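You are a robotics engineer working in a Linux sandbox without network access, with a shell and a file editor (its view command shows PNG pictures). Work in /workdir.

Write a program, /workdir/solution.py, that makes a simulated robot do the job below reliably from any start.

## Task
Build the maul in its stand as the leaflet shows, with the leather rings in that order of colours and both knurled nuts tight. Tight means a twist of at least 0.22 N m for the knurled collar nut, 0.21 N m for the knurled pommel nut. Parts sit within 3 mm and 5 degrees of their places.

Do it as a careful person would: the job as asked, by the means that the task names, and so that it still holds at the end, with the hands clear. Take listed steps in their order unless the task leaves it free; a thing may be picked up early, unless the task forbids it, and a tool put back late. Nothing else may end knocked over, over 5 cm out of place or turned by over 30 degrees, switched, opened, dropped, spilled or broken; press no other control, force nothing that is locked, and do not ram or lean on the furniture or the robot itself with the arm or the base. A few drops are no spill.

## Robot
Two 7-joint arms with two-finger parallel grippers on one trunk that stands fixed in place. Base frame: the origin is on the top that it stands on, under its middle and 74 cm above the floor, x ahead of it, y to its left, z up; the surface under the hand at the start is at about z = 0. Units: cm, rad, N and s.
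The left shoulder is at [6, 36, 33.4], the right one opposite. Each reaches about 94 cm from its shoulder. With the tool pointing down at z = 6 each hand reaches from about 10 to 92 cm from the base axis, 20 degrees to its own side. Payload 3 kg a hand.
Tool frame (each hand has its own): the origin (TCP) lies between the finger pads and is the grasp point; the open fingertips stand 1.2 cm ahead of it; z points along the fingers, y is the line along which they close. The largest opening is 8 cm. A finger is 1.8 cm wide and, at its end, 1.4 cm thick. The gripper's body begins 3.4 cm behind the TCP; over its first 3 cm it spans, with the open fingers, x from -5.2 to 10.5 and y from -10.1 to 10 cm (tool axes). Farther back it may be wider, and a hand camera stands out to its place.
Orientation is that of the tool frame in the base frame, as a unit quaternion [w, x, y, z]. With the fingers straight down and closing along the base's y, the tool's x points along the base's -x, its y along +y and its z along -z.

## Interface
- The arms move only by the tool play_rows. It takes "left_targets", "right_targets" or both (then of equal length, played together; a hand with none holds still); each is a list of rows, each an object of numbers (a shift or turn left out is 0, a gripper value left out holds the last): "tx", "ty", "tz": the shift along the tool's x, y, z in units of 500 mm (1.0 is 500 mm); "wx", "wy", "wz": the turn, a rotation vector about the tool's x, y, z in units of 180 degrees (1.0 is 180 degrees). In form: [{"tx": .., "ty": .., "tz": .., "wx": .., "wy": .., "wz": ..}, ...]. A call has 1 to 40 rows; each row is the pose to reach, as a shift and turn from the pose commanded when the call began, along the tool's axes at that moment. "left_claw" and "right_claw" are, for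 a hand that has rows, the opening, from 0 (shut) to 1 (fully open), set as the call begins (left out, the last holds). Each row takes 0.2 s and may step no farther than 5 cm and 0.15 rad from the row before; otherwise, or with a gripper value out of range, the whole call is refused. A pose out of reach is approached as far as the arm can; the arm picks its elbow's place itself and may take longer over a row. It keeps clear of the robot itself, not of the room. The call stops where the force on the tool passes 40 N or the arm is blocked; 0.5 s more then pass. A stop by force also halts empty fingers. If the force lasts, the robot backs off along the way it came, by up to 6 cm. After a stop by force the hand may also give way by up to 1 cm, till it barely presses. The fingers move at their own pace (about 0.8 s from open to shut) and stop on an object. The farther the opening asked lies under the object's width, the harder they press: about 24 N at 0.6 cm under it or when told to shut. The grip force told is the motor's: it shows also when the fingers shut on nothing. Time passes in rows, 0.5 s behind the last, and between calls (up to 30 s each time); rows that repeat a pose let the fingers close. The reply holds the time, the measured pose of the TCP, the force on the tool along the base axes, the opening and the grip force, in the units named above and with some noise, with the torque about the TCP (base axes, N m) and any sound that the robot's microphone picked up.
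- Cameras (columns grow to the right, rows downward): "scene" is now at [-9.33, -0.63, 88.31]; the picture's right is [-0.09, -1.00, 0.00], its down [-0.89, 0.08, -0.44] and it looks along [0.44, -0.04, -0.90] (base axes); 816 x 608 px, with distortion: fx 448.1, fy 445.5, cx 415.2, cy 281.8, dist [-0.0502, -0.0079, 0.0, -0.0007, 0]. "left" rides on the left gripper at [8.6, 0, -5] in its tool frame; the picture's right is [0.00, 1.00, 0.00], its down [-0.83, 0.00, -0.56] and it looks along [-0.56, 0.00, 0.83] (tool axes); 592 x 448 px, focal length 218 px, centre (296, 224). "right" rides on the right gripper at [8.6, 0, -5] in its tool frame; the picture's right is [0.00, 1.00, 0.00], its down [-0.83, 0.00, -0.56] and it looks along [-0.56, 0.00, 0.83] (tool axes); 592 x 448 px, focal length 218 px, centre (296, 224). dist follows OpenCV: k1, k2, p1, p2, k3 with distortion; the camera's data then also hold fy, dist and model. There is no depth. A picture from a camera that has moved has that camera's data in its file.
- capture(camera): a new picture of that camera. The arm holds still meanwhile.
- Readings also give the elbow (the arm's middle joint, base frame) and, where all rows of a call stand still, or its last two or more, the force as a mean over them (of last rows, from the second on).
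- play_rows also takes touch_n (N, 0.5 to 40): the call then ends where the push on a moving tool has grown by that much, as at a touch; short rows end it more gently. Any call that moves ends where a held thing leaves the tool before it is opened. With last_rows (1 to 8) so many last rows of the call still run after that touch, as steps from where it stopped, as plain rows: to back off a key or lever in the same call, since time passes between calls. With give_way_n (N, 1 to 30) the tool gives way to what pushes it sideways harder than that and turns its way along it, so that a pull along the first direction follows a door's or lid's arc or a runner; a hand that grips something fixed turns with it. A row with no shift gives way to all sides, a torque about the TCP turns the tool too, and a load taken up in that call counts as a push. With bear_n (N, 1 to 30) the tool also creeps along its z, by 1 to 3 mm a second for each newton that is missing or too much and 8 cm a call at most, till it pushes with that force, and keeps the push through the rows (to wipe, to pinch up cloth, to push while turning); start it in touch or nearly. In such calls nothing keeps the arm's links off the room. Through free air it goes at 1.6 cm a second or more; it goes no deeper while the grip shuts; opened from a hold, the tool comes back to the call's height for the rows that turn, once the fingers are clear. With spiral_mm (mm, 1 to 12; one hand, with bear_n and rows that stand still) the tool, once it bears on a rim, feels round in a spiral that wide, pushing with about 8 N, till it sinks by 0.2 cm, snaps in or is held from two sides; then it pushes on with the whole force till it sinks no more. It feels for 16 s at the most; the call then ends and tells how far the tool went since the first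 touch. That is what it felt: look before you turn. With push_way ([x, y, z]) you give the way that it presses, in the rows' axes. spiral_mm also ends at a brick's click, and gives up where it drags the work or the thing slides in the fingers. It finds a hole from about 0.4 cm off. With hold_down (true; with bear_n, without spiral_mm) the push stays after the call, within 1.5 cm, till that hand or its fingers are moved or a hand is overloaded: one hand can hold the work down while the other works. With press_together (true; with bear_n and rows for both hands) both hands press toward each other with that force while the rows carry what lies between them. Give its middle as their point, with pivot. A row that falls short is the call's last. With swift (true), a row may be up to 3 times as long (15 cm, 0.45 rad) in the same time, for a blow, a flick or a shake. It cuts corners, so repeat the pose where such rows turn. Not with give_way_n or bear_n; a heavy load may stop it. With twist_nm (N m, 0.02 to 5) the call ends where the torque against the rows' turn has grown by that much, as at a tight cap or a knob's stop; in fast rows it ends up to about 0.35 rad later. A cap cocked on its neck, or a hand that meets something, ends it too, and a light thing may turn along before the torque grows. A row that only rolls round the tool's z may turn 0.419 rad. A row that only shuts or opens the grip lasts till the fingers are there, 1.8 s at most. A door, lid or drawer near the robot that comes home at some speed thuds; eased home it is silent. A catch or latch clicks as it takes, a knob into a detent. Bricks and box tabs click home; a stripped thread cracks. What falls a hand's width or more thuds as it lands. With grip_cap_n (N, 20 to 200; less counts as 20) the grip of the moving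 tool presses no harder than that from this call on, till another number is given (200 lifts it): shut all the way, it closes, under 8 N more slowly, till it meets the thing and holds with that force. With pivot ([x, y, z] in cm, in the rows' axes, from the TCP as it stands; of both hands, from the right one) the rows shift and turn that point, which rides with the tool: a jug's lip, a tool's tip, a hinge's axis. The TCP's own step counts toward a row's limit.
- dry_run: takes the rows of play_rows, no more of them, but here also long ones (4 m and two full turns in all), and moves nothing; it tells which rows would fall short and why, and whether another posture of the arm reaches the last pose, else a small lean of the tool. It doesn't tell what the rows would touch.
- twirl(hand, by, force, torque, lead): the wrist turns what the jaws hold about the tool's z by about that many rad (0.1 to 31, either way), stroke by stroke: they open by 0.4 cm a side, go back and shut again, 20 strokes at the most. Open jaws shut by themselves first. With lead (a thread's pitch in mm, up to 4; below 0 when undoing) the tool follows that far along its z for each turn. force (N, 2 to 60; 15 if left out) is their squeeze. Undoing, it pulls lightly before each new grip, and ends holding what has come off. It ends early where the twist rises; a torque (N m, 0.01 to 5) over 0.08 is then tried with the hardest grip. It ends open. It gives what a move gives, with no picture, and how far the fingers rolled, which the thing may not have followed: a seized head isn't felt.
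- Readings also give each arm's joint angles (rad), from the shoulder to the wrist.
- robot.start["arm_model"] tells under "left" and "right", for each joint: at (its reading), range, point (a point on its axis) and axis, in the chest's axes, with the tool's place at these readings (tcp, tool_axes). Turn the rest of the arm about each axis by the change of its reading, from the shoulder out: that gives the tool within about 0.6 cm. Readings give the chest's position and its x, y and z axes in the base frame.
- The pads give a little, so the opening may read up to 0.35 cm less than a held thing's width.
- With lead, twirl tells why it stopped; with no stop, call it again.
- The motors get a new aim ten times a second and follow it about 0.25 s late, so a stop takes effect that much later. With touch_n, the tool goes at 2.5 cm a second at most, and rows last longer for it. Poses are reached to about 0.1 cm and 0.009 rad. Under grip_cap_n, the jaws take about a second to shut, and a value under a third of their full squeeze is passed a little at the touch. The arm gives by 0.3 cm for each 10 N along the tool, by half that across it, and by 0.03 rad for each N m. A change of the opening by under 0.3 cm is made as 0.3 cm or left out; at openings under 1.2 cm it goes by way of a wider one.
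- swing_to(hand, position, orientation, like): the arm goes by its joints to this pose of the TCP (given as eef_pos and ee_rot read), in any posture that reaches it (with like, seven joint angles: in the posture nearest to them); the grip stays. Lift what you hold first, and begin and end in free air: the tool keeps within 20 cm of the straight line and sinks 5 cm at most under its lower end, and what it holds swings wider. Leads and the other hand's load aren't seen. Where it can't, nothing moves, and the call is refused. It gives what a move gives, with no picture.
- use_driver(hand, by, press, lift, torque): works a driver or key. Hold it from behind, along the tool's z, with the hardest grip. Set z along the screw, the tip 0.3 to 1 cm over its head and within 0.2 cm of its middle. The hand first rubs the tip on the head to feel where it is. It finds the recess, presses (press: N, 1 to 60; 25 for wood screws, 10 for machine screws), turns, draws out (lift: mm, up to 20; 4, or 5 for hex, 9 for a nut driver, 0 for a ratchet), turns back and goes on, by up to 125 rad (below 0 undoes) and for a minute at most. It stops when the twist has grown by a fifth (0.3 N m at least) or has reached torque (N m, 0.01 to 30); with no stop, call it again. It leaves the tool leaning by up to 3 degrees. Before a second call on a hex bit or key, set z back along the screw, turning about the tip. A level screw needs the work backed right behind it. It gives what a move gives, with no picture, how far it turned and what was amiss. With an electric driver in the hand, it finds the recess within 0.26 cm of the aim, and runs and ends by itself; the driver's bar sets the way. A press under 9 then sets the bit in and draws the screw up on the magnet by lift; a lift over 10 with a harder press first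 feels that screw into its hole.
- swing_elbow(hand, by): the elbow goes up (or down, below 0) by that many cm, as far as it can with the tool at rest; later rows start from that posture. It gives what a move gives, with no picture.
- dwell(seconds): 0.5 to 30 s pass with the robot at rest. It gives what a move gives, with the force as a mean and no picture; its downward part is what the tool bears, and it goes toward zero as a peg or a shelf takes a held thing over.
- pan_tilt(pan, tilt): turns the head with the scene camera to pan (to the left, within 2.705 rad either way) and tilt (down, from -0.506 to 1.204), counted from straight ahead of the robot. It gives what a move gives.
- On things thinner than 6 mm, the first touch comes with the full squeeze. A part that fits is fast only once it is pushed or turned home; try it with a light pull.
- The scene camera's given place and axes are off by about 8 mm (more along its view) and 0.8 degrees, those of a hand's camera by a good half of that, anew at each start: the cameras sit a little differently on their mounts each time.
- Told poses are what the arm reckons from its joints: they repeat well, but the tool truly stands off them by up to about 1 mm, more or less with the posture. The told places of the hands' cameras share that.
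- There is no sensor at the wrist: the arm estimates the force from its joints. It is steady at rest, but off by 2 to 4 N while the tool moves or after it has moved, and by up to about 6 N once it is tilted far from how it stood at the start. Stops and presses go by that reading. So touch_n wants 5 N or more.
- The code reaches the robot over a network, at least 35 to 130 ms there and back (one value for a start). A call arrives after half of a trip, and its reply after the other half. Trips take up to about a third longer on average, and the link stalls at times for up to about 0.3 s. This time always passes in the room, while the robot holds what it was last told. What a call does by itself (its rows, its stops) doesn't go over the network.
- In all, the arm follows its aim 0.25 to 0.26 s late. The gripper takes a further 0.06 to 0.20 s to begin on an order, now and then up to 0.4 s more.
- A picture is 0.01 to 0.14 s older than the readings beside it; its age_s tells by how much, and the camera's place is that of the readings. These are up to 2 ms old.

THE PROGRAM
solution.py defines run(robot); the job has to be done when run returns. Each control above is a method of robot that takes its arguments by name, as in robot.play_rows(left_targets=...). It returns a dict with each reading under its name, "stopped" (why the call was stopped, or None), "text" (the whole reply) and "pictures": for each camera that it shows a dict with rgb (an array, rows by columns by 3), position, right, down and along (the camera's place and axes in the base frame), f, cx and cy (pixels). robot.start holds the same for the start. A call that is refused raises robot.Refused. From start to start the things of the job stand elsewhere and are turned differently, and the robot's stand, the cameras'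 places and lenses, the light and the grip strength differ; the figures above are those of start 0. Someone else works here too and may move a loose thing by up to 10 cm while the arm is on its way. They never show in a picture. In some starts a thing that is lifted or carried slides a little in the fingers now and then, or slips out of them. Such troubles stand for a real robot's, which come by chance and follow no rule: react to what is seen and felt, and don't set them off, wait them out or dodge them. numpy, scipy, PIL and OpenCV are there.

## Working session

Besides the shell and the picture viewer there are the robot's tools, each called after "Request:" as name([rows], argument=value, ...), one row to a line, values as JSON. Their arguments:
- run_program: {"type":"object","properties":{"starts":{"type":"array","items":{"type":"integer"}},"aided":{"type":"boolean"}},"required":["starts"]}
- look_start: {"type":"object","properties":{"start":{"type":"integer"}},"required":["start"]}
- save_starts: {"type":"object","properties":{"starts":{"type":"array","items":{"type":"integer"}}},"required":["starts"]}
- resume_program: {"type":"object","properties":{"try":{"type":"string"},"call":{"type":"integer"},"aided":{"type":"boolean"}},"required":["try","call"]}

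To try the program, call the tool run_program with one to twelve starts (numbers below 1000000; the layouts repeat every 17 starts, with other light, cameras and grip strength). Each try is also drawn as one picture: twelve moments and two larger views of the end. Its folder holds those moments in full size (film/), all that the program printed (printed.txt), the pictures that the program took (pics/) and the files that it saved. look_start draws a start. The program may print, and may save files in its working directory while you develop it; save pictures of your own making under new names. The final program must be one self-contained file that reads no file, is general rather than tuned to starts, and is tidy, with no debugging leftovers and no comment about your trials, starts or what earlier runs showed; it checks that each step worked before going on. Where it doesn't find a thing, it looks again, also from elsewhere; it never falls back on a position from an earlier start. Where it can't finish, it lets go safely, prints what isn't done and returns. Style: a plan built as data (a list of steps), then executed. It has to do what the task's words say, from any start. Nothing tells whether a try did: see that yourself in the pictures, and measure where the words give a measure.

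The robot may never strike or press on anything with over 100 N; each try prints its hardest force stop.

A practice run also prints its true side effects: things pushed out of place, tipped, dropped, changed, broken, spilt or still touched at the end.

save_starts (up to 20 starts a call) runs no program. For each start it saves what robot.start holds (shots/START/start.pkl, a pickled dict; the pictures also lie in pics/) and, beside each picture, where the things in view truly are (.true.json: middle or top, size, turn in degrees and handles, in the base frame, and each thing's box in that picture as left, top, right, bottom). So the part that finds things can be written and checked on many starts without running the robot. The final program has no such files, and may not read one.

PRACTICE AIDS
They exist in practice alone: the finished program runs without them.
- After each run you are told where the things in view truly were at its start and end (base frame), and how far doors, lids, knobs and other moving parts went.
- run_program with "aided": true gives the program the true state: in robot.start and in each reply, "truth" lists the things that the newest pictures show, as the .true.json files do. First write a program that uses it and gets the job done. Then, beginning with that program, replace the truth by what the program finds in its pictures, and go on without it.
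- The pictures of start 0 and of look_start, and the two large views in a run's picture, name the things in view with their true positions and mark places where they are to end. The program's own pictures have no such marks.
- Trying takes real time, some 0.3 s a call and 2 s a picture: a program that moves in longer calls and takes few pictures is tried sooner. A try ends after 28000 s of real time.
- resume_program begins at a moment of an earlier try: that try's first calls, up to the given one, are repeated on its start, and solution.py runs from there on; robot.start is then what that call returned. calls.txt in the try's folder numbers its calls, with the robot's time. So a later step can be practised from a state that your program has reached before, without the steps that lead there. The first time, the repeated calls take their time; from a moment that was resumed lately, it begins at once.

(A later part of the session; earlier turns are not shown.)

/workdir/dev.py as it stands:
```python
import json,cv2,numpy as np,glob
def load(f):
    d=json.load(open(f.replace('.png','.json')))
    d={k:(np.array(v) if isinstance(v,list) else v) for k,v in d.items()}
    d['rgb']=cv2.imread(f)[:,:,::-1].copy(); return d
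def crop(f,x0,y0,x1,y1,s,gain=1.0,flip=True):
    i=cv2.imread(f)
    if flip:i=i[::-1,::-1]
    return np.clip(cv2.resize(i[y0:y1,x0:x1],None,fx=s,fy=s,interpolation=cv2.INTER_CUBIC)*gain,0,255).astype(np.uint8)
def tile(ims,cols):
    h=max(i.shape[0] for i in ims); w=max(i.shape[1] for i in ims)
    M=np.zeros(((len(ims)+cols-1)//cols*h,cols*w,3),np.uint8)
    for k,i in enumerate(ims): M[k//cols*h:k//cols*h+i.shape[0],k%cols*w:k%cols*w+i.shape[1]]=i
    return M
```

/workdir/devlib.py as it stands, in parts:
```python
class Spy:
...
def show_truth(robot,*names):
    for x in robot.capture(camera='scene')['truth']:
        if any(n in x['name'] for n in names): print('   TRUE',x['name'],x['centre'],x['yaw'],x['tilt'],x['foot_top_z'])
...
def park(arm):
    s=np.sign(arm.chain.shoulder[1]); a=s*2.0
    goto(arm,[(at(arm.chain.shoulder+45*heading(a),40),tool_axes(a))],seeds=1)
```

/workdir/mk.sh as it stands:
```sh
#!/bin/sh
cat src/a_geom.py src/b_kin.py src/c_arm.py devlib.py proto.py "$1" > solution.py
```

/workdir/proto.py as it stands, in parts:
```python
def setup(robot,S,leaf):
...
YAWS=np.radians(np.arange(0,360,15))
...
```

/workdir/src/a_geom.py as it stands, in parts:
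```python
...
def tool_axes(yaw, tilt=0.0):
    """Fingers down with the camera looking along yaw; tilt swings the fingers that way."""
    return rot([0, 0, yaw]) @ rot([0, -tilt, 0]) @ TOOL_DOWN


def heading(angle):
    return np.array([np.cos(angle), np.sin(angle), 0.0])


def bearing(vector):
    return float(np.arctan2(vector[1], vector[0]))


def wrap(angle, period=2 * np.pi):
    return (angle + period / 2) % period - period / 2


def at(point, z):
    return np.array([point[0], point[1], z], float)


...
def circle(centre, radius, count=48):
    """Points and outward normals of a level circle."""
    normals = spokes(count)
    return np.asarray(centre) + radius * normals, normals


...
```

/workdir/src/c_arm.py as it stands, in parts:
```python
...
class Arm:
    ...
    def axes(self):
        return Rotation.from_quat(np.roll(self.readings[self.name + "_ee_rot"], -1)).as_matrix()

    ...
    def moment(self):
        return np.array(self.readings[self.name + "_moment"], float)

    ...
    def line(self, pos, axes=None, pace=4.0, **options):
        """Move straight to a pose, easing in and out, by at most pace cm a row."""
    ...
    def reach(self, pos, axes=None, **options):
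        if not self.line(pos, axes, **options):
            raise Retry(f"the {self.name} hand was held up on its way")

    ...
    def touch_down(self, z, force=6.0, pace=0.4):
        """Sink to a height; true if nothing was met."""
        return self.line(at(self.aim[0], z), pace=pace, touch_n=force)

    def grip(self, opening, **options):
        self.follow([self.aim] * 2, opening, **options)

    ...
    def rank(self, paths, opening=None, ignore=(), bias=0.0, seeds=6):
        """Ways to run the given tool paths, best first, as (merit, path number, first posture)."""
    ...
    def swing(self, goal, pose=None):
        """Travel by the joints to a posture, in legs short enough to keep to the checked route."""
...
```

Request:
resume_program(try="runs/014_start1", call=119, aided=true)

```text
start 1: the program ran to its end; ended at 446 s after 62 calls; force stops 0; side effects: none; picture: runs/015_start1/film.png
truly, at the start (base frame, cm): maul core middle [59.9, 31.3, 10.2], turned -16.0 degrees; wide brass washer middle [42.9, 25.7, 0.4], turned 9.0 degrees; nylon head middle [14.1, 20.8, 3.0], turned 160.0 degrees; black leather ring middle [26.9, 2.3, 0.5], turned 98.0 degrees; cream leather ring middle [27.4, 31.3, 0.5], turned -12.0 degrees; brown leather ring middle [31.0, -24.6, 0.5], turned 38.0 degrees; brown leather ring middle [26.9, -13.1, 0.5], turned 7.0 degrees; red leather ring middle [9.8, -21.8, 0.5], turned 72.0 degrees; brown leather ring middle [44.0, 0.7, 0.5], turned -72.0 degrees; brown leather ring middle [36.7, -7.0, 0.5], turned 100.0 degrees; cream leather ring middle [16.4, 7.3, 0.5], turned 80.0 degrees; black leather ring middle [41.2, -23.3, 0.5], turned 101.0 degrees; butt plate middle [28.1, 15.9, 0.4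], turned 44.0 degrees; knurled collar nut middle [29.4, 24.6, 0.8], turned 118.0 degrees; knurled pommel nut middle [34.8, 16.3, 1.1], turned -174.0 degrees; maul leaflet middle [61.0, -0.6, 13.3], turned -92.0 degrees
truly, at the end (base frame, cm): maul core middle [36.0, 4.5, 11.4], turned -30.0 degrees; wide brass washer middle [36.0, 4.5, 2.6], turned -7.0 degrees; nylon head middle [36.1, 4.5, 6.0], turned 128.0 degrees; black leather ring middle [26.9, 2.3, 0.5], turned 98.0 degrees; cream leather ring middle [27.4, 31.3, 0.5], turned -12.0 degrees; brown leather ring middle [31.0, -24.6, 0.5], turned 38.0 degrees; brown leather ring middle [26.9, -13.1, 0.5], turned 7.0 degrees; red leather ring middle [9.8, -21.8, 0.5], turned 72.0 degrees; brown leather ring middle [44.0, 0.7, 0.5], turned -72.0 degrees; brown leather ring middle [36.7, -7.0, 0.5], turned 100.0 degrees; cream leather ring middle [16.4, 7.3, 0.5], turned 80.0 degrees; black leather ring middle [41.2, -23.3, 0.5], turned 101.0 degrees; butt plate middle [28.1, 15.9, 0.4], turned 44.0 degrees; knurled collar nut middle [36.0, 4.5, 9.8], turned 63.0 degrees; knurled pommel nut middle [34.8, 16.3, 1.1], turned -174.0 degrees; maul leaflet middle [61.0, -0.6, 13.3], turned -92.0 degrees
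0 0.12 -0.21 [-1.4 -2.4  3.1] 3.76
1 0.28 -0.02 [ 0.2 -2.5  2.7] 3.66
   TRUE knurled collar nut [36.0, 4.5, 10.5] 117.0 0 [9.7, 11.3]
2 0.15 -0.22 [-0.5 -1.7  2.8] 3.76
3 0.16 -0.09 [-0.8 -1.5  2.5] 3.66
4 0.22 -0.26 [-2.2 -2.3  3.8] 3.76
5 0.29 0.02 [ 0.2 -3.1  1.7] 3.66
   TRUE knurled collar nut [36.0, 4.5, 10.3] -63.0 0 [9.5, 11.1]
6 0.38 -0.31 [-1.4 -2.3  3.1] 3.73
7 0.14 -0.3 [-1.6 -2.4  2.3] 3.66
8 0.08 -0.24 [-0.8 -1.7  2.1] 3.76
9 0.24 -0.3 [-1.  -3.4  2.5] 3.66
   TRUE knurled collar nut [36.0, 4.5, 10.0] 117.0 0 [9.2, 10.8]
10 0.08 -0.24 [-1.7 -1.7  3.1] 3.76
11 0.32 -0.41 [-1.4 -0.8  2.7] 3.66
12 0.42 -0.08 [-0.3 -1.8  2.2] 3.73
#58 439.9 play_ l [36.36, 4.5, 11.26] F [-0.3, -3.0, 3.0] M [0.18, 0.13, -0.13] w 0.0 18.2 stopped in row 17 (left hand): the held thing left the tool; the commanded pose is now the measured one 
13 0.31 -0.13 [-0.3 -3.   3. ] 0.0
   TRUE knurled collar nut [36.0, 4.5, 9.8] 63.0 0 [9.0, 10.6]
```

```bash
cd /workdir && tail -8 runs/015_start1/calls.txt; cat > r2.py <<'E'
def tz(robot,n):
    for x in robot.capture(camera='scene')['truth']:
        if n in x['name']: return x
def run(robot):
    robot=Spy(robot,False); S=np.array([36.,4.5]); room,L,R=setup(robot,S,(61,-.6)); room.posts['head']=(*S,2.6,9)
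    arm=L; t=np.radians(55); span=2.4; z=10.8; y=4.18879
    print(arm.pos,arm.width,arm.moment,tz(robot,'collar'))
    for k in range(1,18):
        ok=arm.line(at(S,z-.002*k),tool_axes(y-.1*k,t))
        T=robot.capture(camera='scene')['truth']
        print(k,arm.pos,arm.moment,arm.force,arm.width,round(wrap(bearing(arm.axes[:,2])-y),3),[(x['yaw'],x['tilt'],x['centre'][2]) for x in T if 'collar' in x['name'] or 'core' in x['name']])
        if not ok: break
E
./mk.sh r2.py
```

```text
174 427.4 s play_rows
175 434.1 s play_rows
176 435.6 s play_rows
177 439.9 s play_rows
178 441.4 s play_rows
179 441.5 s capture
180 446.1 s play_rows
181 446.3 s capture
```

Request:
resume_program(try="runs/015_start1", call=176, aided=true)

```text
start 1: the program ran to its end; ended at 460 s after 35 calls; force stops 0; side effects: maul core is still touched; maul collar is still touched; picture: runs/016_start1/film.png
truly, at the start (base frame, cm): maul core middle [59.9, 31.3, 10.2], turned -16.0 degrees; wide brass washer middle [42.9, 25.7, 0.4], turned 9.0 degrees; nylon head middle [14.1, 20.8, 3.0], turned 160.0 degrees; black leather ring middle [26.9, 2.3, 0.5], turned 98.0 degrees; cream leather ring middle [27.4, 31.3, 0.5], turned -12.0 degrees; brown leather ring middle [31.0, -24.6, 0.5], turned 38.0 degrees; brown leather ring middle [26.9, -13.1, 0.5], turned 7.0 degrees; red leather ring middle [9.8, -21.8, 0.5], turned 72.0 degrees; brown leather ring middle [44.0, 0.7, 0.5], turned -72.0 degrees; brown leather ring middle [36.7, -7.0, 0.5], turned 100.0 degrees; cream leather ring middle [16.4, 7.3, 0.5], turned 80.0 degrees; black leather ring middle [41.2, -23.3, 0.5], turned 101.0 degrees; butt plate middle [28.1, 15.9, 0.4], turned 44.0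 degrees; knurled collar nut middle [29.4, 24.6, 0.8], turned 118.0 degrees; knurled pommel nut middle [34.8, 16.3, 1.1], turned -174.0 degrees; maul leaflet middle [61.0, -0.6, 13.3], turned -92.0 degrees
truly, at the end (base frame, cm): maul core middle [36.1, 4.3, 11.5], turned -32.0 degrees; wide brass washer middle [36.0, 4.5, 2.6], turned -11.0 degrees; nylon head middle [36.1, 4.4, 6.0], turned 124.0 degrees; black leather ring middle [26.9, 2.3, 0.5], turned 98.0 degrees; cream leather ring middle [27.4, 31.3, 0.5], turned -12.0 degrees; brown leather ring middle [31.0, -24.6, 0.5], turned 38.0 degrees; brown leather ring middle [26.9, -13.1, 0.5], turned 7.0 degrees; red leather ring middle [9.8, -21.8, 0.5], turned 72.0 degrees; brown leather ring middle [44.0, 0.7, 0.5], turned -72.0 degrees; brown leather ring middle [36.7, -7.0, 0.5], turned 100.0 degrees; cream leather ring middle [16.4, 7.3, 0.5], turned 80.0 degrees; black leather ring middle [41.2, -23.3, 0.5], turned 101.0 degrees; butt plate middle [28.1, 15.9, 0.4], turned 44.0 degrees; knurled collar nut middle [36.1, 4.3, 9.8], turned 61.0 degrees; knurled pommel nut middle [34.8, 16.3, 1.1], turned -174.0 degrees; maul leaflet middle [61.0, -0.6, 13.3], turned -92.0 degrees
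[36.03  4.61 10.84] 3.7 [-0.06 -0.05  0.31] {'name': 'knurled collar nut', 'centre': [36.0, 4.5, 9.8], 'size': [3.8, 3.8, 1.6], 'yaw': 69.0, 'tilt': 0, 'foot_top_z': [9.0, 10.6]}
1 [36.02  4.59 10.81] [0.05 0.15 0.29] [-2.4  2.2  1. ] 3.66 -0.097 [(-32.0, 0, 11.4), (69.0, 0, 9.8)]
2 [36.    4.51 10.83] [0.09 0.12 0.17] [-3.   1.2 -0.7] 3.63 -0.201 [(-32.0, 1, 11.4), (64.0, 1, 9.8)]
3 [35.96  4.47 10.84] [-0.13  0.19  0.48] [-2.1  0.5 -0.5] 3.66 -0.294 [(-33.0, 0, 11.4), (63.0, 0, 9.8)]
4 [35.91  4.45 10.86] [-0.06  0.21  0.33] [-3.2 -2.6  0.6] 3.7 -0.391 [(-33.0, 0, 11.4), (62.0, 0, 9.8)]
5 [35.79  4.36 10.96] [-0.23  0.34  0.18] [-8.8 -1.5  6.3] 3.63 -0.499 [(-32.0, 1, 11.4), (62.0, 1, 9.8)]
6 [35.68  4.34 11.01] [-0.07  0.49  0.17] [-8.6 -2.2  8.4] 3.56 -0.595 [(-32.0, 1, 11.4), (62.0, 1, 9.8)]
7 [35.68  4.33 11.03] [-0.14  0.58  0.3 ] [-9.8 -1.1 11.7] 3.6 -0.694 [(-33.0, 1, 11.4), (62.0, 1, 9.8)]
8 [35.84  4.36 10.98] [-0.03  0.06 -0.01] [-4.5 -2.4  7.8] 3.63 -0.798 [(-32.0, 1, 11.4), (62.0, 1, 9.8)]
9 [36.    4.41 10.93] [ 0.11 -0.07  0.26] [-2.7  0.1  5.7] 3.66 -0.893 [(-32.0, 1, 11.5), (62.0, 1, 9.8)]
10 [35.81  4.39 10.98] [ 0.18  0.18 -0.08] [-6.8  1.1  8.6] 3.63 -1.007 [(-32.0, 1, 11.5), (62.0, 1, 9.8)]
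11 [35.73  4.44 11.05] [0.27 0.39 0.15] [-8.4  2.6  9. ] 3.56 -1.098 [(-32.0, 1, 11.5), (61.0, 1, 9.8)]
12 [35.71  4.52 11.03] [0.33 0.34 0.05] [-7.9  1.9 13.6] 3.6 -1.192 [(-32.0, 1, 11.4), (61.0, 1, 9.8)]
13 [35.95  4.41 10.97] [ 0.   -0.02  0.  ] [-5.1  1.8  7.5] 3.63 -1.295 [(-32.0, 2, 11.5), (61.0, 2, 9.8)]
14 [36.05  4.41 10.94] [-0.03 -0.19  0.18] [-2.3  0.9  5.9] 3.66 -1.389 [(-32.0, 1, 11.5), (61.0, 1, 9.8)]
15 [35.87  4.45 10.93] [0.23 0.05 0.14] [-3.3  0.6  5.5] 3.7 -1.49 [(-32.0, 1, 11.5), (61.0, 1, 9.8)]
16 [35.86  4.56 11.03] [ 0.22  0.11 -0.13] [-7.5  3.  11.4] 3.6 -1.587 [(-32.0, 1, 11.5), (61.0, 1, 9.8)]
17 [35.85  4.58 11.06] [0.4  0.23 0.15] [-5.   5.9 12.8] 3.6 -1.691 [(-32.0, 1, 11.5), (61.0, 1, 9.8)]
```

```bash
cd /workdir
cat > r2.py <<'E'
def run(robot):
    robot=Spy(robot,False); S=np.array([36.,4.5]); room,L,R=setup(robot,S,(61,-.6)); room.posts['head']=(*S,2.6,9)
    arm=L; t=np.radians(55); span=2.4; z=10.8; y=4.18879
    for k in range(7):
        arm.line(at(S,z),tool_axes(y+.12,t)); arm.line(at(S,z),tool_axes(y,t)); arm.grip(0); m0=arm.moment[2]
        ok=arm.line(at(S,z-.03),tool_axes(y-1.0,t),twist_nm=.3)
        T=robot.capture(camera='scene')['truth']
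        print(k,m0,arm.pos,arm.moment,arm.force,arm.width,round(wrap(bearing(arm.axes[:,2])-y),3),[(x['yaw'],x['tilt'],x['centre'][2]) for x in T if 'collar' in x['name'] or 'core' in x['name']])
        arm.grip(5.0); print('   open',arm.moment)
    arm.line(at(S,z),tool_axes(y,t)); robot.capture(camera='left')
E
./mk.sh r2.py
```

```text
(no output)
```

Request:
resume_program(try="runs/015_start1", call=166, aided=true)

```text
start 1: the program ran to its end; ended at 486 s after 44 calls; force stops 0; side effects: none; picture: runs/017_start1/film.png
truly, at the start (base frame, cm): maul core middle [59.9, 31.3, 10.2], turned -16.0 degrees; wide brass washer middle [42.9, 25.7, 0.4], turned 9.0 degrees; nylon head middle [14.1, 20.8, 3.0], turned 160.0 degrees; black leather ring middle [26.9, 2.3, 0.5], turned 98.0 degrees; cream leather ring middle [27.4, 31.3, 0.5], turned -12.0 degrees; brown leather ring middle [31.0, -24.6, 0.5], turned 38.0 degrees; brown leather ring middle [26.9, -13.1, 0.5], turned 7.0 degrees; red leather ring middle [9.8, -21.8, 0.5], turned 72.0 degrees; brown leather ring middle [44.0, 0.7, 0.5], turned -72.0 degrees; brown leather ring middle [36.7, -7.0, 0.5], turned 100.0 degrees; cream leather ring middle [16.4, 7.3, 0.5], turned 80.0 degrees; black leather ring middle [41.2, -23.3, 0.5], turned 101.0 degrees; butt plate middle [28.1, 15.9, 0.4], turned 44.0 degrees; knurled collar nut middle [29.4, 24.6, 0.8], turned 118.0 degrees; knurled pommel nut middle [34.8, 16.3, 1.1], turned -174.0 degrees; maul leaflet middle [61.0, -0.6, 13.3], turned -92.0 degrees
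truly, at the end (base frame, cm): maul core middle [36.0, 4.5, 11.4], turned -32.0 degrees; wide brass washer middle [36.0, 4.5, 2.6], turned -10.0 degrees; nylon head middle [36.1, 4.5, 6.0], turned 126.0 degrees; black leather ring middle [26.9, 2.3, 0.5], turned 98.0 degrees; cream leather ring middle [27.4, 31.3, 0.5], turned -12.0 degrees; brown leather ring middle [31.0, -24.6, 0.5], turned 38.0 degrees; brown leather ring middle [26.9, -13.1, 0.5], turned 7.0 degrees; red leather ring middle [9.8, -21.8, 0.5], turned 72.0 degrees; brown leather ring middle [44.0, 0.7, 0.5], turned -72.0 degrees; brown leather ring middle [36.7, -7.0, 0.5], turned 100.0 degrees; cream leather ring middle [16.4, 7.3, 0.5], turned 80.0 degrees; black leather ring middle [41.2, -23.3, 0.5], turned 101.0 degrees; butt plate middle [28.1, 15.9, 0.4], turned 44.0 degrees; knurled collar nut middle [36.0, 4.5, 9.8], turned 60.0 degrees; knurled pommel nut middle [34.8, 16.3, 1.1], turned -174.0 degrees; maul leaflet middle [61.0, -0.6, 13.3], turned -92.0 degrees
0 0.24 [36.    4.56 10.78] [ 0.37 -0.2  -0.07] [-0.6  0.7  1.1] 3.66 -0.996 [(-32.0, 0, 11.4), (-73.0, 0, 9.9)]
   open [ 0.18 -0.07 -0.13]
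1 0.34 [35.94  4.5  10.78] [ 0.27 -0.04 -0.23] [-2.4 -0.2  0.9] 3.66 -1.0 [(-32.0, 1, 11.4), (-131.0, 1, 9.9)]
   open [ 0.07  0.08 -0.22]
2 0.17 [35.95  4.5  10.8 ] [ 0.24  0.04 -0.06] [-4.6 -0.6  4.4] 3.66 -1.007 [(-32.0, 1, 11.4), (171.0, 1, 9.9)]
   open [ 0.14  0.08 -0.18]
3 0.22 [35.93  4.48 10.78] [ 0.22  0.12 -0.17] [-3.1  1.   3.8] 3.66 -1.005 [(-32.0, 1, 11.4), (112.0, 1, 9.8)]
   open [-0.02  0.11 -0.18]
#28 454.4 play_ l [35.96, 4.53, 10.79] F [-0.9, -0.6, 0.0] M [0.03, 0.07, -0.01] w 3.73 23.0 stopped in row 12 (left hand): the torque grew by the amount asked; the commanded pose is now the measured one 
4 0.16 [35.96  4.53 10.79] [ 0.03  0.07 -0.01] [-0.9 -0.6  0. ] 3.73 -0.887 [(-30.0, 0, 11.4), (63.0, 0, 9.8)]
   open [0.05 0.03 0.02]
5 0.19 [35.9   4.49 10.92] [0.14 0.02 0.12] [-4.9 -0.9  5.1] 3.7 -0.991 [(-32.0, 1, 11.4), (60.0, 1, 9.8)]
   open [-0.01 -0.11 -0.13]
6 0.28 [35.94  4.48 10.94] [0.17 0.04 0.31] [-5.8 -0.4  6.2] 3.7 -0.997 [(-32.0, 1, 11.4), (60.0, 1, 9.8)]
   open [ 0.04 -0.02  0.02]
```

```bash
cd /workdir
cat > r2.py <<'E'
def run(robot):
    robot=Spy(robot,False); S=np.array([36.,4.5]); room,L,R=setup(robot,S,(61,-.6)); room.posts['head']=(*S,2.6,9)
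    t=np.radians(55); y=4.18879
    L.line(at(S,13.3),tool_axes(y,t)); robot.capture(camera='left')
    L.line(at(S-8*heading(y)[:2],15)); park(L)
    robot.verbose=True
    seat=10.6
    for n,xy in (('black',(26.9,2.3)),('cream',(27.4,31.3)),('brown',(31,-24.6))):
        robot.verbose=False
        arm=R; gz=1.35; op=4.6
        P=[[(at(xy,z),tool_axes(y)) for z in (15,10,gz)] for y in YAWS]
        m,i,q=arm.rank(P,op)[0]; arm.swing(q,P[i][0])
        arm.reach(at(xy,gz+4),opening=op); robot.capture(camera=arm.name)
        arm.touch_down(gz); arm.grip(0); print('grip',arm.pos,arm.width); robot.capture(camera=arm.name); arm.reach(at(xy,15))
        arm.load=[(0,0,.85,1.6)]
        P=[[(at(S,z),tool_axes(y)) for z in (24+gz,19)] for y in YAWS]
        m,i,q=arm.rank(P,ignore=('rod',))[0]; arm.swing(q,P[i][0]); arm.load=[]
        robot.capture(camera=arm.name); robot.verbose=True
        arm.reach(at(S,22.0+gz)); robot.capture(camera=arm.name)
        ok=arm.touch_down(max(19.2,seat+gz)); robot.capture(camera=arm.name)
        if not ok: break
        arm.grip(op); arm.reach(at(S,27)); show_truth(robot,'core',n); seat+=1
E
./mk.sh r2.py
```

```text
(no output)
```

Request:
resume_program(try="runs/017_start1", call=210, aided=true)

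```text
start 1: the program crashed; ended at 556 s after 44 calls; force stops 0; side effects: none; picture: runs/018_start1/film.png
truly, at the start (base frame, cm): maul core middle [59.9, 31.3, 10.2], turned -16.0 degrees; wide brass washer middle [42.9, 25.7, 0.4], turned 9.0 degrees; nylon head middle [14.1, 20.8, 3.0], turned 160.0 degrees; black leather ring middle [26.9, 2.3, 0.5], turned 98.0 degrees; cream leather ring middle [27.4, 31.3, 0.5], turned -12.0 degrees; brown leather ring middle [31.0, -24.6, 0.5], turned 38.0 degrees; brown leather ring middle [26.9, -13.1, 0.5], turned 7.0 degrees; red leather ring middle [9.8, -21.8, 0.5], turned 72.0 degrees; brown leather ring middle [44.0, 0.7, 0.5], turned -72.0 degrees; brown leather ring middle [36.7, -7.0, 0.5], turned 100.0 degrees; cream leather ring middle [16.4, 7.3, 0.5], turned 80.0 degrees; black leather ring middle [41.2, -23.3, 0.5], turned 101.0 degrees; butt plate middle [28.1, 15.9, 0.4], turned 44.0 degrees; knurled collar nut middle [29.4, 24.6, 0.8], turned 118.0 degrees; knurled pommel nut middle [34.8, 16.3, 1.1], turned -174.0 degrees; maul leaflet middle [61.0, -0.6, 13.3], turned -92.0 degrees
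truly, at the end (base frame, cm): maul core middle [36.0, 4.5, 11.4], turned -32.0 degrees; wide brass washer middle [36.0, 4.5, 2.6], turned -10.0 degrees; nylon head middle [36.1, 4.5, 6.0], turned 126.0 degrees; black leather ring middle [36.0, 4.5, 11.1], turned 66.0 degrees; cream leather ring middle [36.0, 4.5, 12.1], turned -61.0 degrees; brown leather ring middle [31.0, -24.6, 0.5], turned 38.0 degrees; brown leather ring middle [26.9, -13.1, 0.5], turned 7.0 degrees; red leather ring middle [9.8, -21.8, 0.5], turned 72.0 degrees; brown leather ring middle [44.0, 0.7, 0.5], turned -72.0 degrees; brown leather ring middle [36.7, -7.0, 0.5], turned 100.0 degrees; cream leather ring middle [16.4, 7.3, 0.5], turned 80.0 degrees; black leather ring middle [41.2, -23.3, 0.5], turned 101.0 degrees; butt plate middle [28.1, 15.9, 0.4], turned 44.0 degrees; knurled collar nut middle [36.0, 4.5, 9.8], turned 60.0 degrees; knurled pommel nut middle [34.8, 16.3, 1.1], turned -174.0 degrees; maul leaflet middle [61.0, -0.6, 13.3], turned -92.0 degrees
grip [26.93  2.28  1.35] 3.1
#20 521.3 play_ r [36.0, 4.56, 23.34] F [0.6, -0.8, 0.6] M [0.11, -0.07, 0.11] w 3.1 22.7 
#22 525.7 play_ r [36.02, 4.55, 19.19] F [-1.2, -1.8, 1.4] M [0.16, -0.25, 0.16] w 3.1 23.0 
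#24 527.1 play_ r [36.02, 4.55, 19.2] F [-1.2, -1.7, 1.6] M [0.16, -0.25, 0.16] w 4.59 0.0 
#25 528.7 play_ r [35.97, 4.51, 26.97] F [0.8, -1.1, 0.8] M [0.11, -0.02, -0.09] w 4.59 0.1 
   TRUE maul core [36.0, 4.5, 11.4] -32.0 0 [1.2, 21.6]
   TRUE black leather ring [36.0, 4.5, 11.1] 66.0 0 [10.6, 11.6]
   TRUE black leather ring [41.2, -23.3, 0.5] 101.0 0 [0.0, 1.0]
grip [27.46 31.24  1.39] 3.04
#38 548.4 play_ r [35.96, 4.54, 23.32] F [-0.2, -0.5, 1.4] M [0.08, -0.21, 0.1] w 3.04 23.1 
#40 552.8 play_ r [36.0, 4.52, 19.16] F [0.0, -0.1, 0.9] M [-0.04, -0.11, 0.18] w 3.04 23.4 
#42 554.6 play_ r [36.0, 4.52, 19.17] F [-0.1, 0.0, 1.0] M [-0.04, -0.12, 0.18] w 4.55 0.1 
#43 556.2 play_ r [35.99, 4.48, 27.02] F [-0.6, -0.3, 1.9] M [0.05, -0.13, -0.13] w 4.55 0.1 
   TRUE maul core [36.0, 4.5, 11.4] -32.0 0 [1.2, 21.6]
   TRUE cream leather ring [36.0, 4.5, 12.1] -61.0 0 [11.6, 12.6]
   TRUE cream leather ring [16.4, 7.3, 0.5] 80.0 0 [0.0, 1.0]
Traceback (most recent call last):
  File "solution.py", line 484, in run
    m,i,q=arm.rank(P,op)[0]; arm.swing(q,P[i][0])
          ~~~~~~~~~~~~~~^^^
IndexError: list index out of range
```

```bash
cd /workdir && ls runs/018_start1/pics | grep -v json | tail -18 | tr '\n' ' '; python3 - <<'E'
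from dev import *
fs=sorted(glob.glob('runs/018_start1/pics/*_right.png'))[-10:]
fl=sorted(glob.glob('runs/018_start1/pics/*_left.png'))[-1]
ims=[crop(fl,176,60,416,300,2)]+[crop(f,176,100,416,340,2,1.3) for f in fs[:5]+fs[7:9]]
cv2.imwrite('v/a.png',tile(ims,4))
E
```

```text
259_left.png 262_left.png 272_right.png 276_right.png 280_right.png 282_right.png 284_right.png 287_scene.png 291_right.png 294_right.png 298_right.png 300_right.png 302_right.png 305_scene.png 
```

View /workdir/v/a.png

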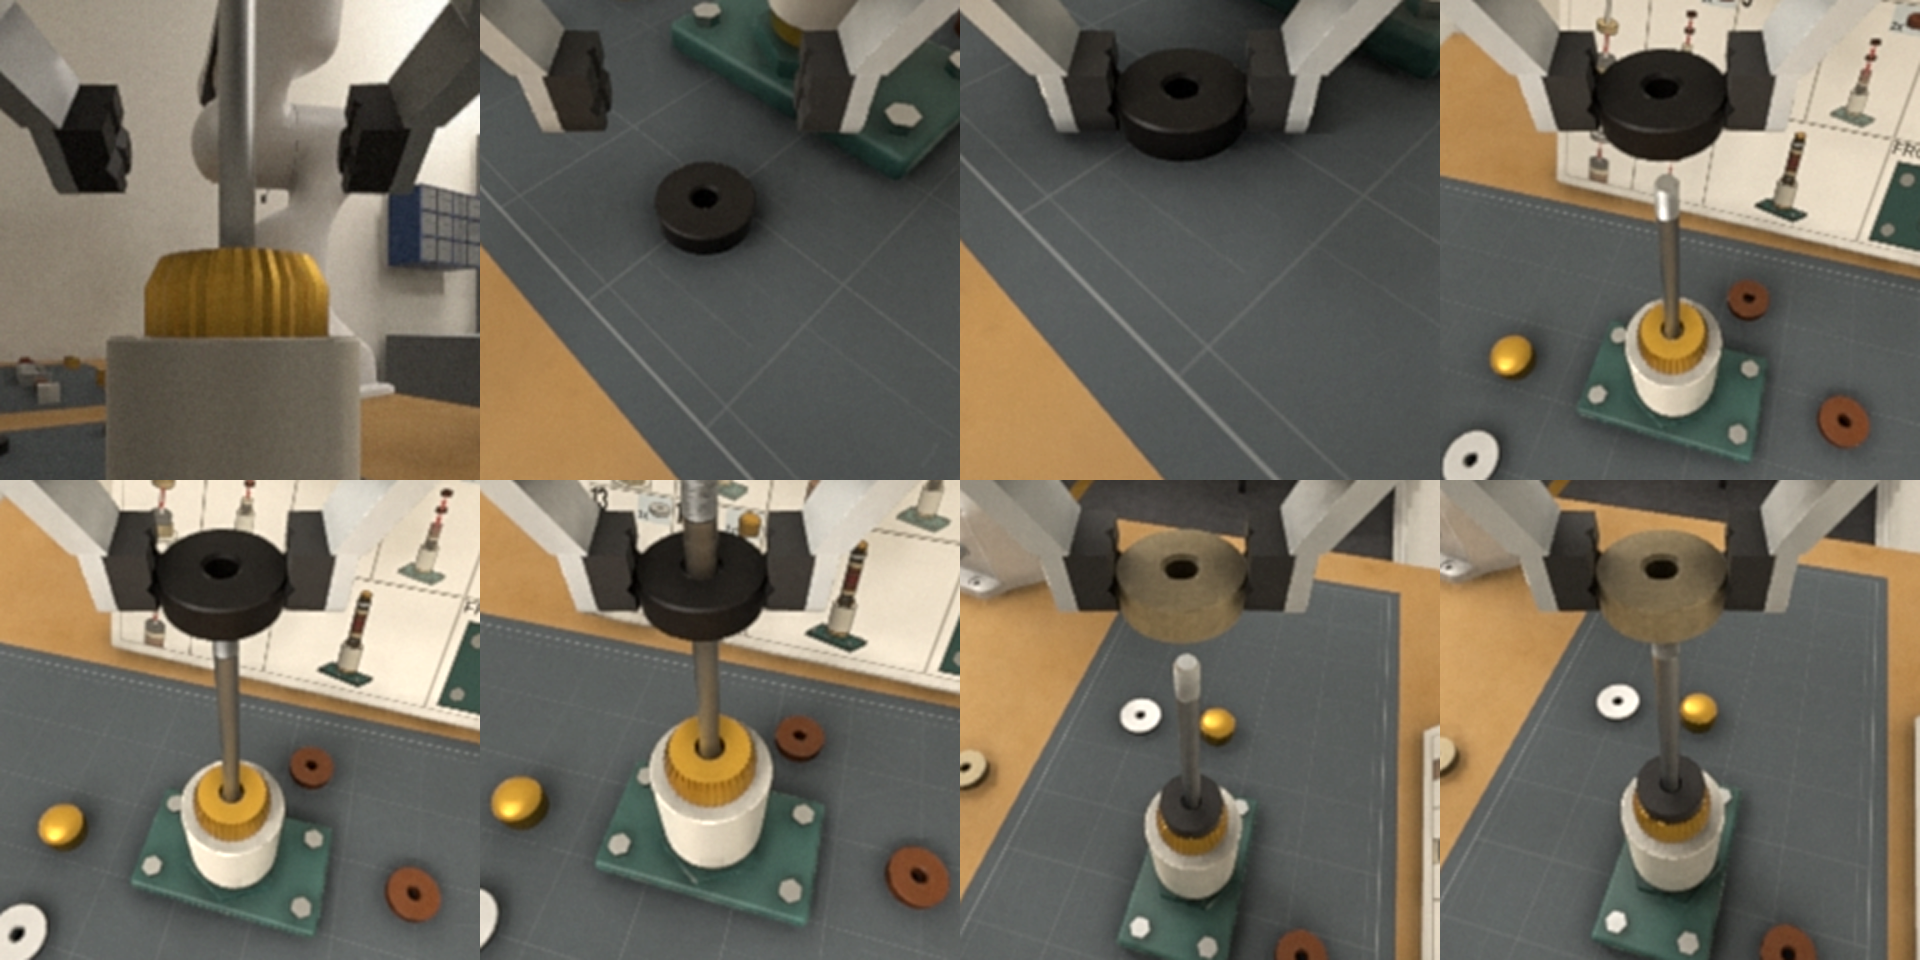

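```bash
cd /workdir && cat > r2.py <<'E'
def run(robot):
    robot=Spy(robot,False); S=np.array([36.,4.5]); room,L,R=setup(robot,S,(61,-.6))
    arm=R
    for d in (.08,.13,.18,.25):
      for a in (0,1.57,3.14,4.71):
        p=S+d*heading(a)[:2]
        arm.line(at(p,23.2)); p0=arm.pos
        ok=arm.touch_down(22.2,force=5,pace=.15)
        T=robot.capture(camera='scene')['truth'] if not ok or a==0 else []
        print(d,a,(p0[:2]-S).round(2),ok,arm.pos,arm.force,[(x['name'][:5],x['centre'],x['tilt']) for x in T if ('cream' in x['name'] and x['centre'][2]>5) or 'core' in x['name']])
        arm.line(at(p,23.4),pace=.5)
E
./mk.sh r2.py
```

```text
(no output)
```

Request:
resume_program(try="runs/018_start1", call=248, aided=true)

```text
start 1: the program ran to its end; ended at 635 s after 55 calls; force stops 0; side effects: maul ring1 is still touched; picture: runs/019_start1/film.png
truly, at the start (base frame, cm): maul core middle [59.9, 31.3, 10.2], turned -16.0 degrees; wide brass washer middle [42.9, 25.7, 0.4], turned 9.0 degrees; nylon head middle [14.1, 20.8, 3.0], turned 160.0 degrees; black leather ring middle [26.9, 2.3, 0.5], turned 98.0 degrees; cream leather ring middle [27.4, 31.3, 0.5], turned -12.0 degrees; brown leather ring middle [31.0, -24.6, 0.5], turned 38.0 degrees; brown leather ring middle [26.9, -13.1, 0.5], turned 7.0 degrees; red leather ring middle [9.8, -21.8, 0.5], turned 72.0 degrees; brown leather ring middle [44.0, 0.7, 0.5], turned -72.0 degrees; brown leather ring middle [36.7, -7.0, 0.5], turned 100.0 degrees; cream leather ring middle [16.4, 7.3, 0.5], turned 80.0 degrees; black leather ring middle [41.2, -23.3, 0.5], turned 101.0 degrees; butt plate middle [28.1, 15.9, 0.4], turned 44.0 degrees; knurled collar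 nut middle [29.4, 24.6, 0.8], turned 118.0 degrees; knurled pommel nut middle [34.8, 16.3, 1.1], turned -174.0 degrees; maul leaflet middle [61.0, -0.6, 13.3], turned -92.0 degrees
truly, at the end (base frame, cm): maul core middle [36.0, 4.5, 11.4], turned -32.0 degrees; wide brass washer middle [36.0, 4.5, 2.6], turned -10.0 degrees; nylon head middle [36.1, 4.5, 6.0], turned 126.0 degrees; black leather ring middle [36.0, 4.5, 11.1], turned 66.0 degrees; cream leather ring middle [36.0, 4.3, 22.5], turned -58.0 degrees; brown leather ring middle [31.0, -24.6, 0.5], turned 38.0 degrees; brown leather ring middle [26.9, -13.1, 0.5], turned 7.0 degrees; red leather ring middle [9.8, -21.8, 0.5], turned 72.0 degrees; brown leather ring middle [44.0, 0.7, 0.5], turned -72.0 degrees; brown leather ring middle [36.7, -7.0, 0.5], turned 100.0 degrees; cream leather ring middle [16.4, 7.3, 0.5], turned 80.0 degrees; black leather ring middle [41.2, -23.3, 0.5], turned 101.0 degrees; butt plate middle [28.1, 15.9, 0.4], turned 44.0 degrees; knurled collar nut middle [36.0, 4.5, 9.8], turned 60.0 degrees; knurled pommel nut middle [34.8, 16.3, 1.1], turned -174.0 degrees; maul leaflet middle [61.0, -0.6, 13.3], turned -92.0 degrees
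0.08 0 [ 0.1  -0.07] True [36.09  4.5  22.23] [-1.8 -0.2  1.7] [('maul ', [36.0, 4.5, 11.4], 0)]
0.08 1.57 [0.07 0.08] True [36.03  4.57 22.25] [-1.  -1.1  1. ] []
0.08 3.14 [-0.07 -0.03] True [35.95  4.48 22.2 ] [ 0.7 -2.2  1.6] []
0.08 4.71 [-0.02 -0.06] True [36.01  4.41 22.22] [-0.2 -0.7  2.7] []
0.13 0 [0.15 0.01] True [36.12  4.5  22.25] [-0.7 -0.8  1.6] [('maul ', [36.0, 4.5, 11.4], 0)]
0.13 1.57 [0.04 0.13] True [36.03  4.57 22.2 ] [-0.6 -1.4  2.4] []
0.13 3.14 [-0.05 -0.02] True [35.94  4.51 22.23] [ 0.7 -0.9  2.4] []
0.13 4.71 [ 0.03 -0.1 ] True [36.04  4.38 22.15] [-1.7 -1.1  1.1] []
0.18 0 [ 0.24 -0.03] True [36.18  4.48 22.24] [-0.5 -0.2  1. ] [('maul ', [36.1, 4.5, 11.4], 0)]
0.18 1.57 [0.04 0.14] True [36.04  4.61 22.25] [-0.2 -2.   2.2] []
0.18 3.14 [-0.15  0.  ] True [35.87  4.49 22.21] [ 1.1 -0.7  1.7] []
0.18 4.71 [ 0.02 -0.21] True [36.02  4.35 22.23] [ 0.6 -0.4  1.3] []
#41 620.2 play_ r [36.29, 4.51, 23.03] F [-0.7, -1.7, 1.9] M [0.14, -0.25, 0.01] w 3.04 23.2 stopped in row 5 (right hand): the force on the tool changed by as much as was asked; the commanded pose now lies on the row's line, as far along as the tool got 
0.25 0 [ 0.29 -0.02] False [36.29  4.51 23.03] [-0.7 -1.7  1.9] [('maul ', [36.0, 4.5, 11.4], 0)]
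#45 624.4 play_ r [36.04, 4.77, 23.04] F [-0.7, -2.4, 2.4] M [0.22, -0.19, 0.03] w 3.04 23.2 stopped in row 6 (right hand): the force on the tool changed by as much as was asked; the commanded pose now lies on the row's line, as far along as the tool got 
0.25 1.57 [0.02 0.2 ] False [36.04  4.77 23.04] [-0.7 -2.4  2.4] [('maul ', [36.0, 4.5, 11.4], 0)]
#49 628.7 play_ r [35.76, 4.51, 23.03] F [-0.7, -1.9, 2.3] M [0.18, -0.03, -0.01] w 3.04 23.0 stopped in row 6 (right hand): the force on the tool changed by as much as was asked; the commanded pose now lies on the row's line, as far along as the tool got 
0.25 3.14 [-0.28 -0.01] False [35.76  4.51 23.03] [-0.7 -1.9  2.3] [('maul ', [36.0, 4.5, 11.4], 0)]
#53 633.2 play_ r [35.98, 4.19, 23.04] F [1.7, -1.5, 2.4] M [0.1, 0.09, 0.01] w 3.04 23.0 stopped in row 7 (right hand): the force on the tool changed by as much as was asked; the commanded pose now lies on the row's line, as far along as the tool got 
0.25 4.71 [-0.1  -0.28] False [35.98  4.19 23.04] [ 1.7 -1.5  2.4] [('maul ', [36.0, 4.5, 11.4], 0)]
```

```bash
cd /workdir
cat > r2.py <<'E'
def run(robot):
    robot=Spy(robot,False); S=np.array([36.,4.5]); room,L,R=setup(robot,S,(61,-.6))
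    seat=12.6; last=R
    for n,xy,h,gz in (('brown',(26.9,-13.1),1,1.35),('brown',(31,-24.6),1,1.35),('red',(9.8,-21.8),1,1.35),('brown',(44,.7),1,1.35),('brown',(36.7,-7),1,1.35),('cream',(16.4,7.3),1,1.35),('black',(41.2,-23.3),1,1.35),('butt',(28.1,15.9),.8,1.35),('pommel',(34.8,16.3),2.2,1.5)):
        op=4.8
        P=[[(at(xy,z),tool_axes(y)) for z in (15,10,gz)] for y in YAWS]
        arm=last; o=arm.rank(P,op)
        if not o: park(arm); arm=arm.other; o=arm.rank(P,op)
        last=arm
        m,i,q=o[0]; arm.swing(q,P[i][0])
        arm.reach(at(xy,gz+4),opening=op); robot.capture(camera=arm.name)
        arm.touch_down(gz); arm.grip(0); print(n,arm.name,'grip',arm.pos,arm.width); robot.capture(camera=arm.name); arm.reach(at(xy,15))
        arm.load=[(0,0,.85,1.6)]
        P=[[(at(S,z),tool_axes(y)) for z in (24+gz,19)] for y in YAWS]
        m,i,q=arm.rank(P,ignore=('rod',))[0]; arm.swing(q,P[i][0]); arm.load=[]
        robot.capture(camera=arm.name)
        arm.reach(at(S,22.0+gz))
        ok=arm.touch_down(max(19.2,seat+gz)); robot.capture(camera=arm.name); print(ok,arm.pos,arm.force)
        if n=='pommel': break
        arm.grip(op); arm.reach(at(S,27)); seat+=h
    robot.verbose=True; show_truth(robot,'pommel','butt','core'); print(arm.joints)
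E
./mk.sh r2.py
```

```text
(no output)
```

Request:
resume_program(try="runs/018_start1", call=254, aided=true)

```text
start 1: the program crashed; ended at 628 s after 38 calls; force stops 0; side effects: none; picture: runs/020_start1/film.png
truly, at the start (base frame, cm): maul core middle [59.9, 31.3, 10.2], turned -16.0 degrees; wide brass washer middle [42.9, 25.7, 0.4], turned 9.0 degrees; nylon head middle [14.1, 20.8, 3.0], turned 160.0 degrees; black leather ring middle [26.9, 2.3, 0.5], turned 98.0 degrees; cream leather ring middle [27.4, 31.3, 0.5], turned -12.0 degrees; brown leather ring middle [31.0, -24.6, 0.5], turned 38.0 degrees; brown leather ring middle [26.9, -13.1, 0.5], turned 7.0 degrees; red leather ring middle [9.8, -21.8, 0.5], turned 72.0 degrees; brown leather ring middle [44.0, 0.7, 0.5], turned -72.0 degrees; brown leather ring middle [36.7, -7.0, 0.5], turned 100.0 degrees; cream leather ring middle [16.4, 7.3, 0.5], turned 80.0 degrees; black leather ring middle [41.2, -23.3, 0.5], turned 101.0 degrees; butt plate middle [28.1, 15.9, 0.4], turned 44.0 degrees; knurled collar nut middle [29.4, 24.6, 0.8], turned 118.0 degrees; knurled pommel nut middle [34.8, 16.3, 1.1], turned -174.0 degrees; maul leaflet middle [61.0, -0.6, 13.3], turned -92.0 degrees
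truly, at the end (base frame, cm): maul core middle [36.0, 4.5, 11.4], turned -32.0 degrees; nylon head middle [36.1, 4.5, 6.0], turned 126.0 degrees; black leather ring middle [36.0, 4.5, 11.1], turned 66.0 degrees; cream leather ring middle [36.0, 4.5, 12.1], turned -61.0 degrees; brown leather ring middle [36.0, 4.5, 14.1], turned 71.0 degrees; brown leather ring middle [36.0, 4.5, 13.1], turned 6.0 degrees; red leather ring middle [9.8, -21.8, 0.5], turned 72.0 degrees; brown leather ring middle [44.0, 0.7, 0.5], turned -72.0 degrees; brown leather ring middle [36.7, -7.0, 0.5], turned 100.0 degrees; cream leather ring middle [16.4, 7.3, 0.5], turned 80.0 degrees; black leather ring middle [41.2, -23.3, 0.5], turned 101.0 degrees; butt plate middle [28.1, 15.9, 0.4], turned 44.0 degrees; knurled collar nut middle [36.0, 4.5, 9.8], turned 60.0 degrees; knurled pommel nut middle [34.8, 16.3, 1.1], turned -174.0 degrees
brown right grip [ 26.84 -13.03   1.38] 3.1
True [36.01  4.52 19.16] [ 0.4 -2.1  1.6]
brown left grip [ 31.03 -24.62   1.29] 3.1
True [36.01  4.5  19.22] [-1.6  0.7  1.7]
Traceback (most recent call last):
  File "solution.py", line 482, in run
    m,i,q=o[0]; arm.swing(q,P[i][0])
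          ~^^^
IndexError: list index out of range
```

```bash
cd /workdir && cat > t8.py <<'E'
import pickle,time,json,glob
for f in ('src/a_geom.py','src/b_kin.py','src/c_arm.py','devlib.py','proto.py'): exec(open(f).read())
class Rb: pass
import sys
allp=[]
for s in range(17):
    T={}
    for c in ('scene','left','right'):
        for t in json.load(open(f'shots/{s}/pics/000_{c}.true.json'))['things']: T[(t['name'],tuple(t['centre']))]=t
    P=[t for t in T.values() if any(n in t['name'] for n in('leather','knurled','nylon head','maul core','wide brass','butt'))]
    allp+=[(s,t['name'],*t['centre'][:2]) for t in P]
    print(s,len(P),[ (t['name'][:8],t['centre'][:2]) for t in P if t['centre'][0]<16])
pickle.dump(allp,open('allp.pkl','wb'))
I=np.full((900,700,3),255,np.uint8)
def px(x,y): return (int(450-y*5.5),int(560-x*7))
cv2.circle(I,px(0,0),35,(0,0,0),1); cv2.circle(I,px(6,36),50,(0,0,0),1); cv2.circle(I,px(6,-36),50,(0,0,0),1)
for s,n,x,y in allp: cv2.circle(I,px(x,y),3,(0,0,255) if 'core' in n else (255,0,0) if s==16 else (0,0,0),-1)
cv2.imwrite('v/a.png',I[:650])
E
python3 t8.py
```

```text
0 15 [('black le', [14.9, -12.7])]
1 15 [('nylon he', [14.1, 20.8]), ('red leat', [9.8, -21.8])]
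2 15 [('brown le', [12.0, -13.7])]
3 15 [('red leat', [12.2, -8.8]), ('brown le', [15.6, 4.4])]
4 15 []
5 15 [('brown le', [15.2, -8.0])]
6 15 []
7 15 []
8 15 []
9 15 [('cream le', [13.5, -13.6]), ('red leat', [14.2, 8.8]), ('brown le', [-1.1, -16.6])]
10 15 [('nylon he', [13.8, 25.7]), ('black le', [11.7, -7.1])]
11 15 [('brown le', [13.2, -5.0]), ('brown le', [15.6, -19.8])]
12 14 []
13 15 [('knurled ', [14.2, 7.4])]
14 15 [('cream le', [13.0, 15.6]), ('red leat', [9.3, 2.2])]
15 15 []
16 15 [('nylon he', [10.7, 63.7]), ('black le', [13.6, 19.4])]
```

View /workdir/v/a.png

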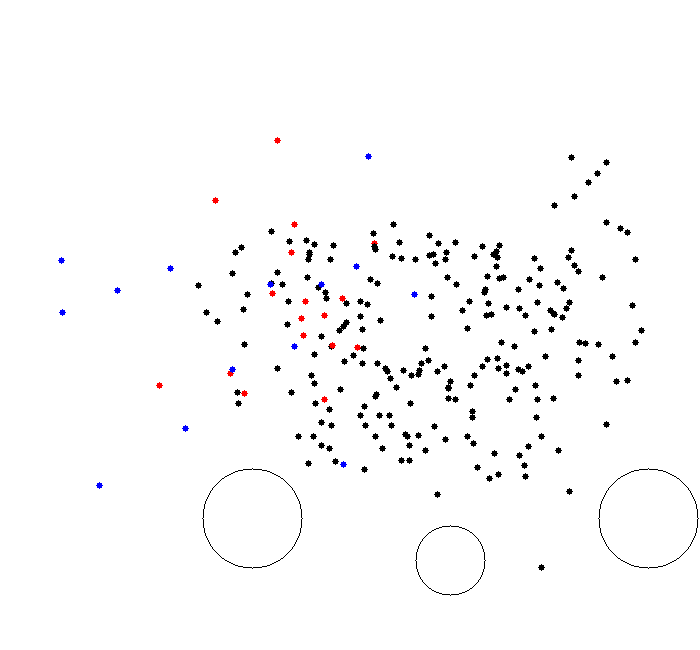

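```bash
cd /workdir && cat > t9.py <<'E'
import pickle,time
for f in ('src/a_geom.py','src/b_kin.py','src/c_arm.py','devlib.py','proto.py'): exec(open(f).read())
class Rb: pass
rb=Rb(); rb.start=pickle.load(open('shots/1/start.pkl','rb'))
S=np.array([36,4.5]); room,L,R=setup(rb,S,(61,-.6))
for a in (L,R):
    s=np.sign(a.chain.shoulder[1]); an=s*2.0
    o=a.rank([[(at(a.chain.shoulder+45*heading(an),40),tool_axes(an))]],seeds=1); a.readings[a.name+'_joint angles']=o[0][2]
for xy,gz in (((9.8,-21.8),1.35),((-1.1,-16.6),1.35),((9.3,2.2),1.35),((13.8,25.7),5.2),((15.6,-19.8),1.35),((12,-13.7),1.35),((10.7,63.7),5.2),((25,-30),1.35),((2,-12),1.35),((20,-36),1.35)):
  print(xy)
  for a in (L,R):
    out=[]
    for tilt in (0,-15,15,-30,-45):
      P=[[(at(xy,z),tool_axes(y,np.radians(tilt))) for z in (gz+10,gz+5,gz+.1)] for y in YAWS]
      o=a.rank(P,4.7,seeds=12)
      out.append((tilt,len(o),round(float(o[0][0]),1),int(np.degrees(YAWS[o[0][1]]))) if o else None)
    print('  ',a.name,out)
E
time python3 t9.py
```

```text
(9.8, -21.8)
   left [(0, 39, 2.7, 225), (-15, 4, 3.0, 29), (15, 54, 4.6, 255), (-30, 24, 3.9, 29), (-45, 31, 4.0, 29)]
   right [None, None, None, None, None]
(-1.1, -16.6)
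   left [(0, 30, 3.4, 239), (-15, 25, 3.4, 45), (15, 5, 2.3, 239), (-30, 5, 0.7, 45), None]
   right [None, None, None, None, None]
(9.3, 2.2)
   left [None, None, None, None, None]
   right [None, None, None, None, None]
(13.8, 25.7)
   left [None, None, None, None, None]
   right [None, None, (15, 66, 4.1, 105), (-30, 20, 2.2, 345), (-45, 53, 4.0, 345)]
(15.6, -19.8)
   left [(0, 199, 5.4, 270), (-15, 131, 5.1, 14), (15, 137, 4.8, 239), (-30, 107, 5.0, 0), (-45, 71, 4.3, 345)]
   right [None, (-15, 1, -0.7, 330), None, None, (-45, 79, 3.8, 59)]
(12, -13.7)
   left [(0, 198, 5.4, 119), (-15, 199, 5.1, 345), (15, 157, 5.0, 105), (-30, 89, 5.1, 345), (-45, 70, 4.4, 315)]
   right [None, None, None, (-30, 3, 2.2, 14), (-45, 28, 3.7, 29)]
(10.7, 63.7)
   left [None, (-15, 3, 3.2, 59), (15, 6, 3.5, 285), (-30, 114, 5.3, 75), (-45, 137, 5.6, 75)]
   right [None, None, None, None, None]
(25, -30)
   left [(0, 207, 5.0, 195), (-15, 152, 5.2, 345), (15, 161, 4.9, 135), (-30, 121, 5.3, 315), (-45, 81, 4.4, 345)]
   right [None, (-15, 2, 1.4, 300), (15, 1, 0.7, 105), (-30, 1, 2.9, 345), (-45, 84, 4.1, 14)]
(2, -12)
   left [(0, 13, 2.4, 75), (-15, 10, 2.9, 239), (15, 38, 4.1, 119), (-30, 12, 4.4, 315), (-45, 15, 3.6, 330)]
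   right [None, None, None, None, None]
(20, -36)
   left [None, (-15, 2, 1.9, 45), (15, 49, 3.7, 210), (-30, 16, 2.3, 45), (-45, 44, 3.1, 45)]
   right [None, None, None, None, (-45, 1, 0.4, 345)]
real	0m8.891s
user	0m8.546s
sys	0m0.345s
```

```bash
cd /workdir && python3 - <<'E'
from dev import *
a=crop('shots/14/pics/000_scene.png',300,300,540,540,3,1.3,False)
b=crop('runs/014_start1/pics/126_left.png',380,120,592,360,3,1.6)
b2=crop('runs/014_start1/pics/123_left.png',380,120,592,360,3,1.6)
cv2.imwrite('v/a.png',tile([a,b,b2],3))
E
grep -l . runs/01[01]_start3/printed.txt; ls runs/010_start3/pics runs/011_start3/pics | grep png | tr '\n' ' '
```

```text
runs/010_start3/printed.txt
runs/011_start3/printed.txt
000_left.png 000_right.png 000_scene.png 010_scene.png 000_left.png 000_right.png 000_scene.png 010_scene.png 016_right.png 020_right.png 022_right.png 
```

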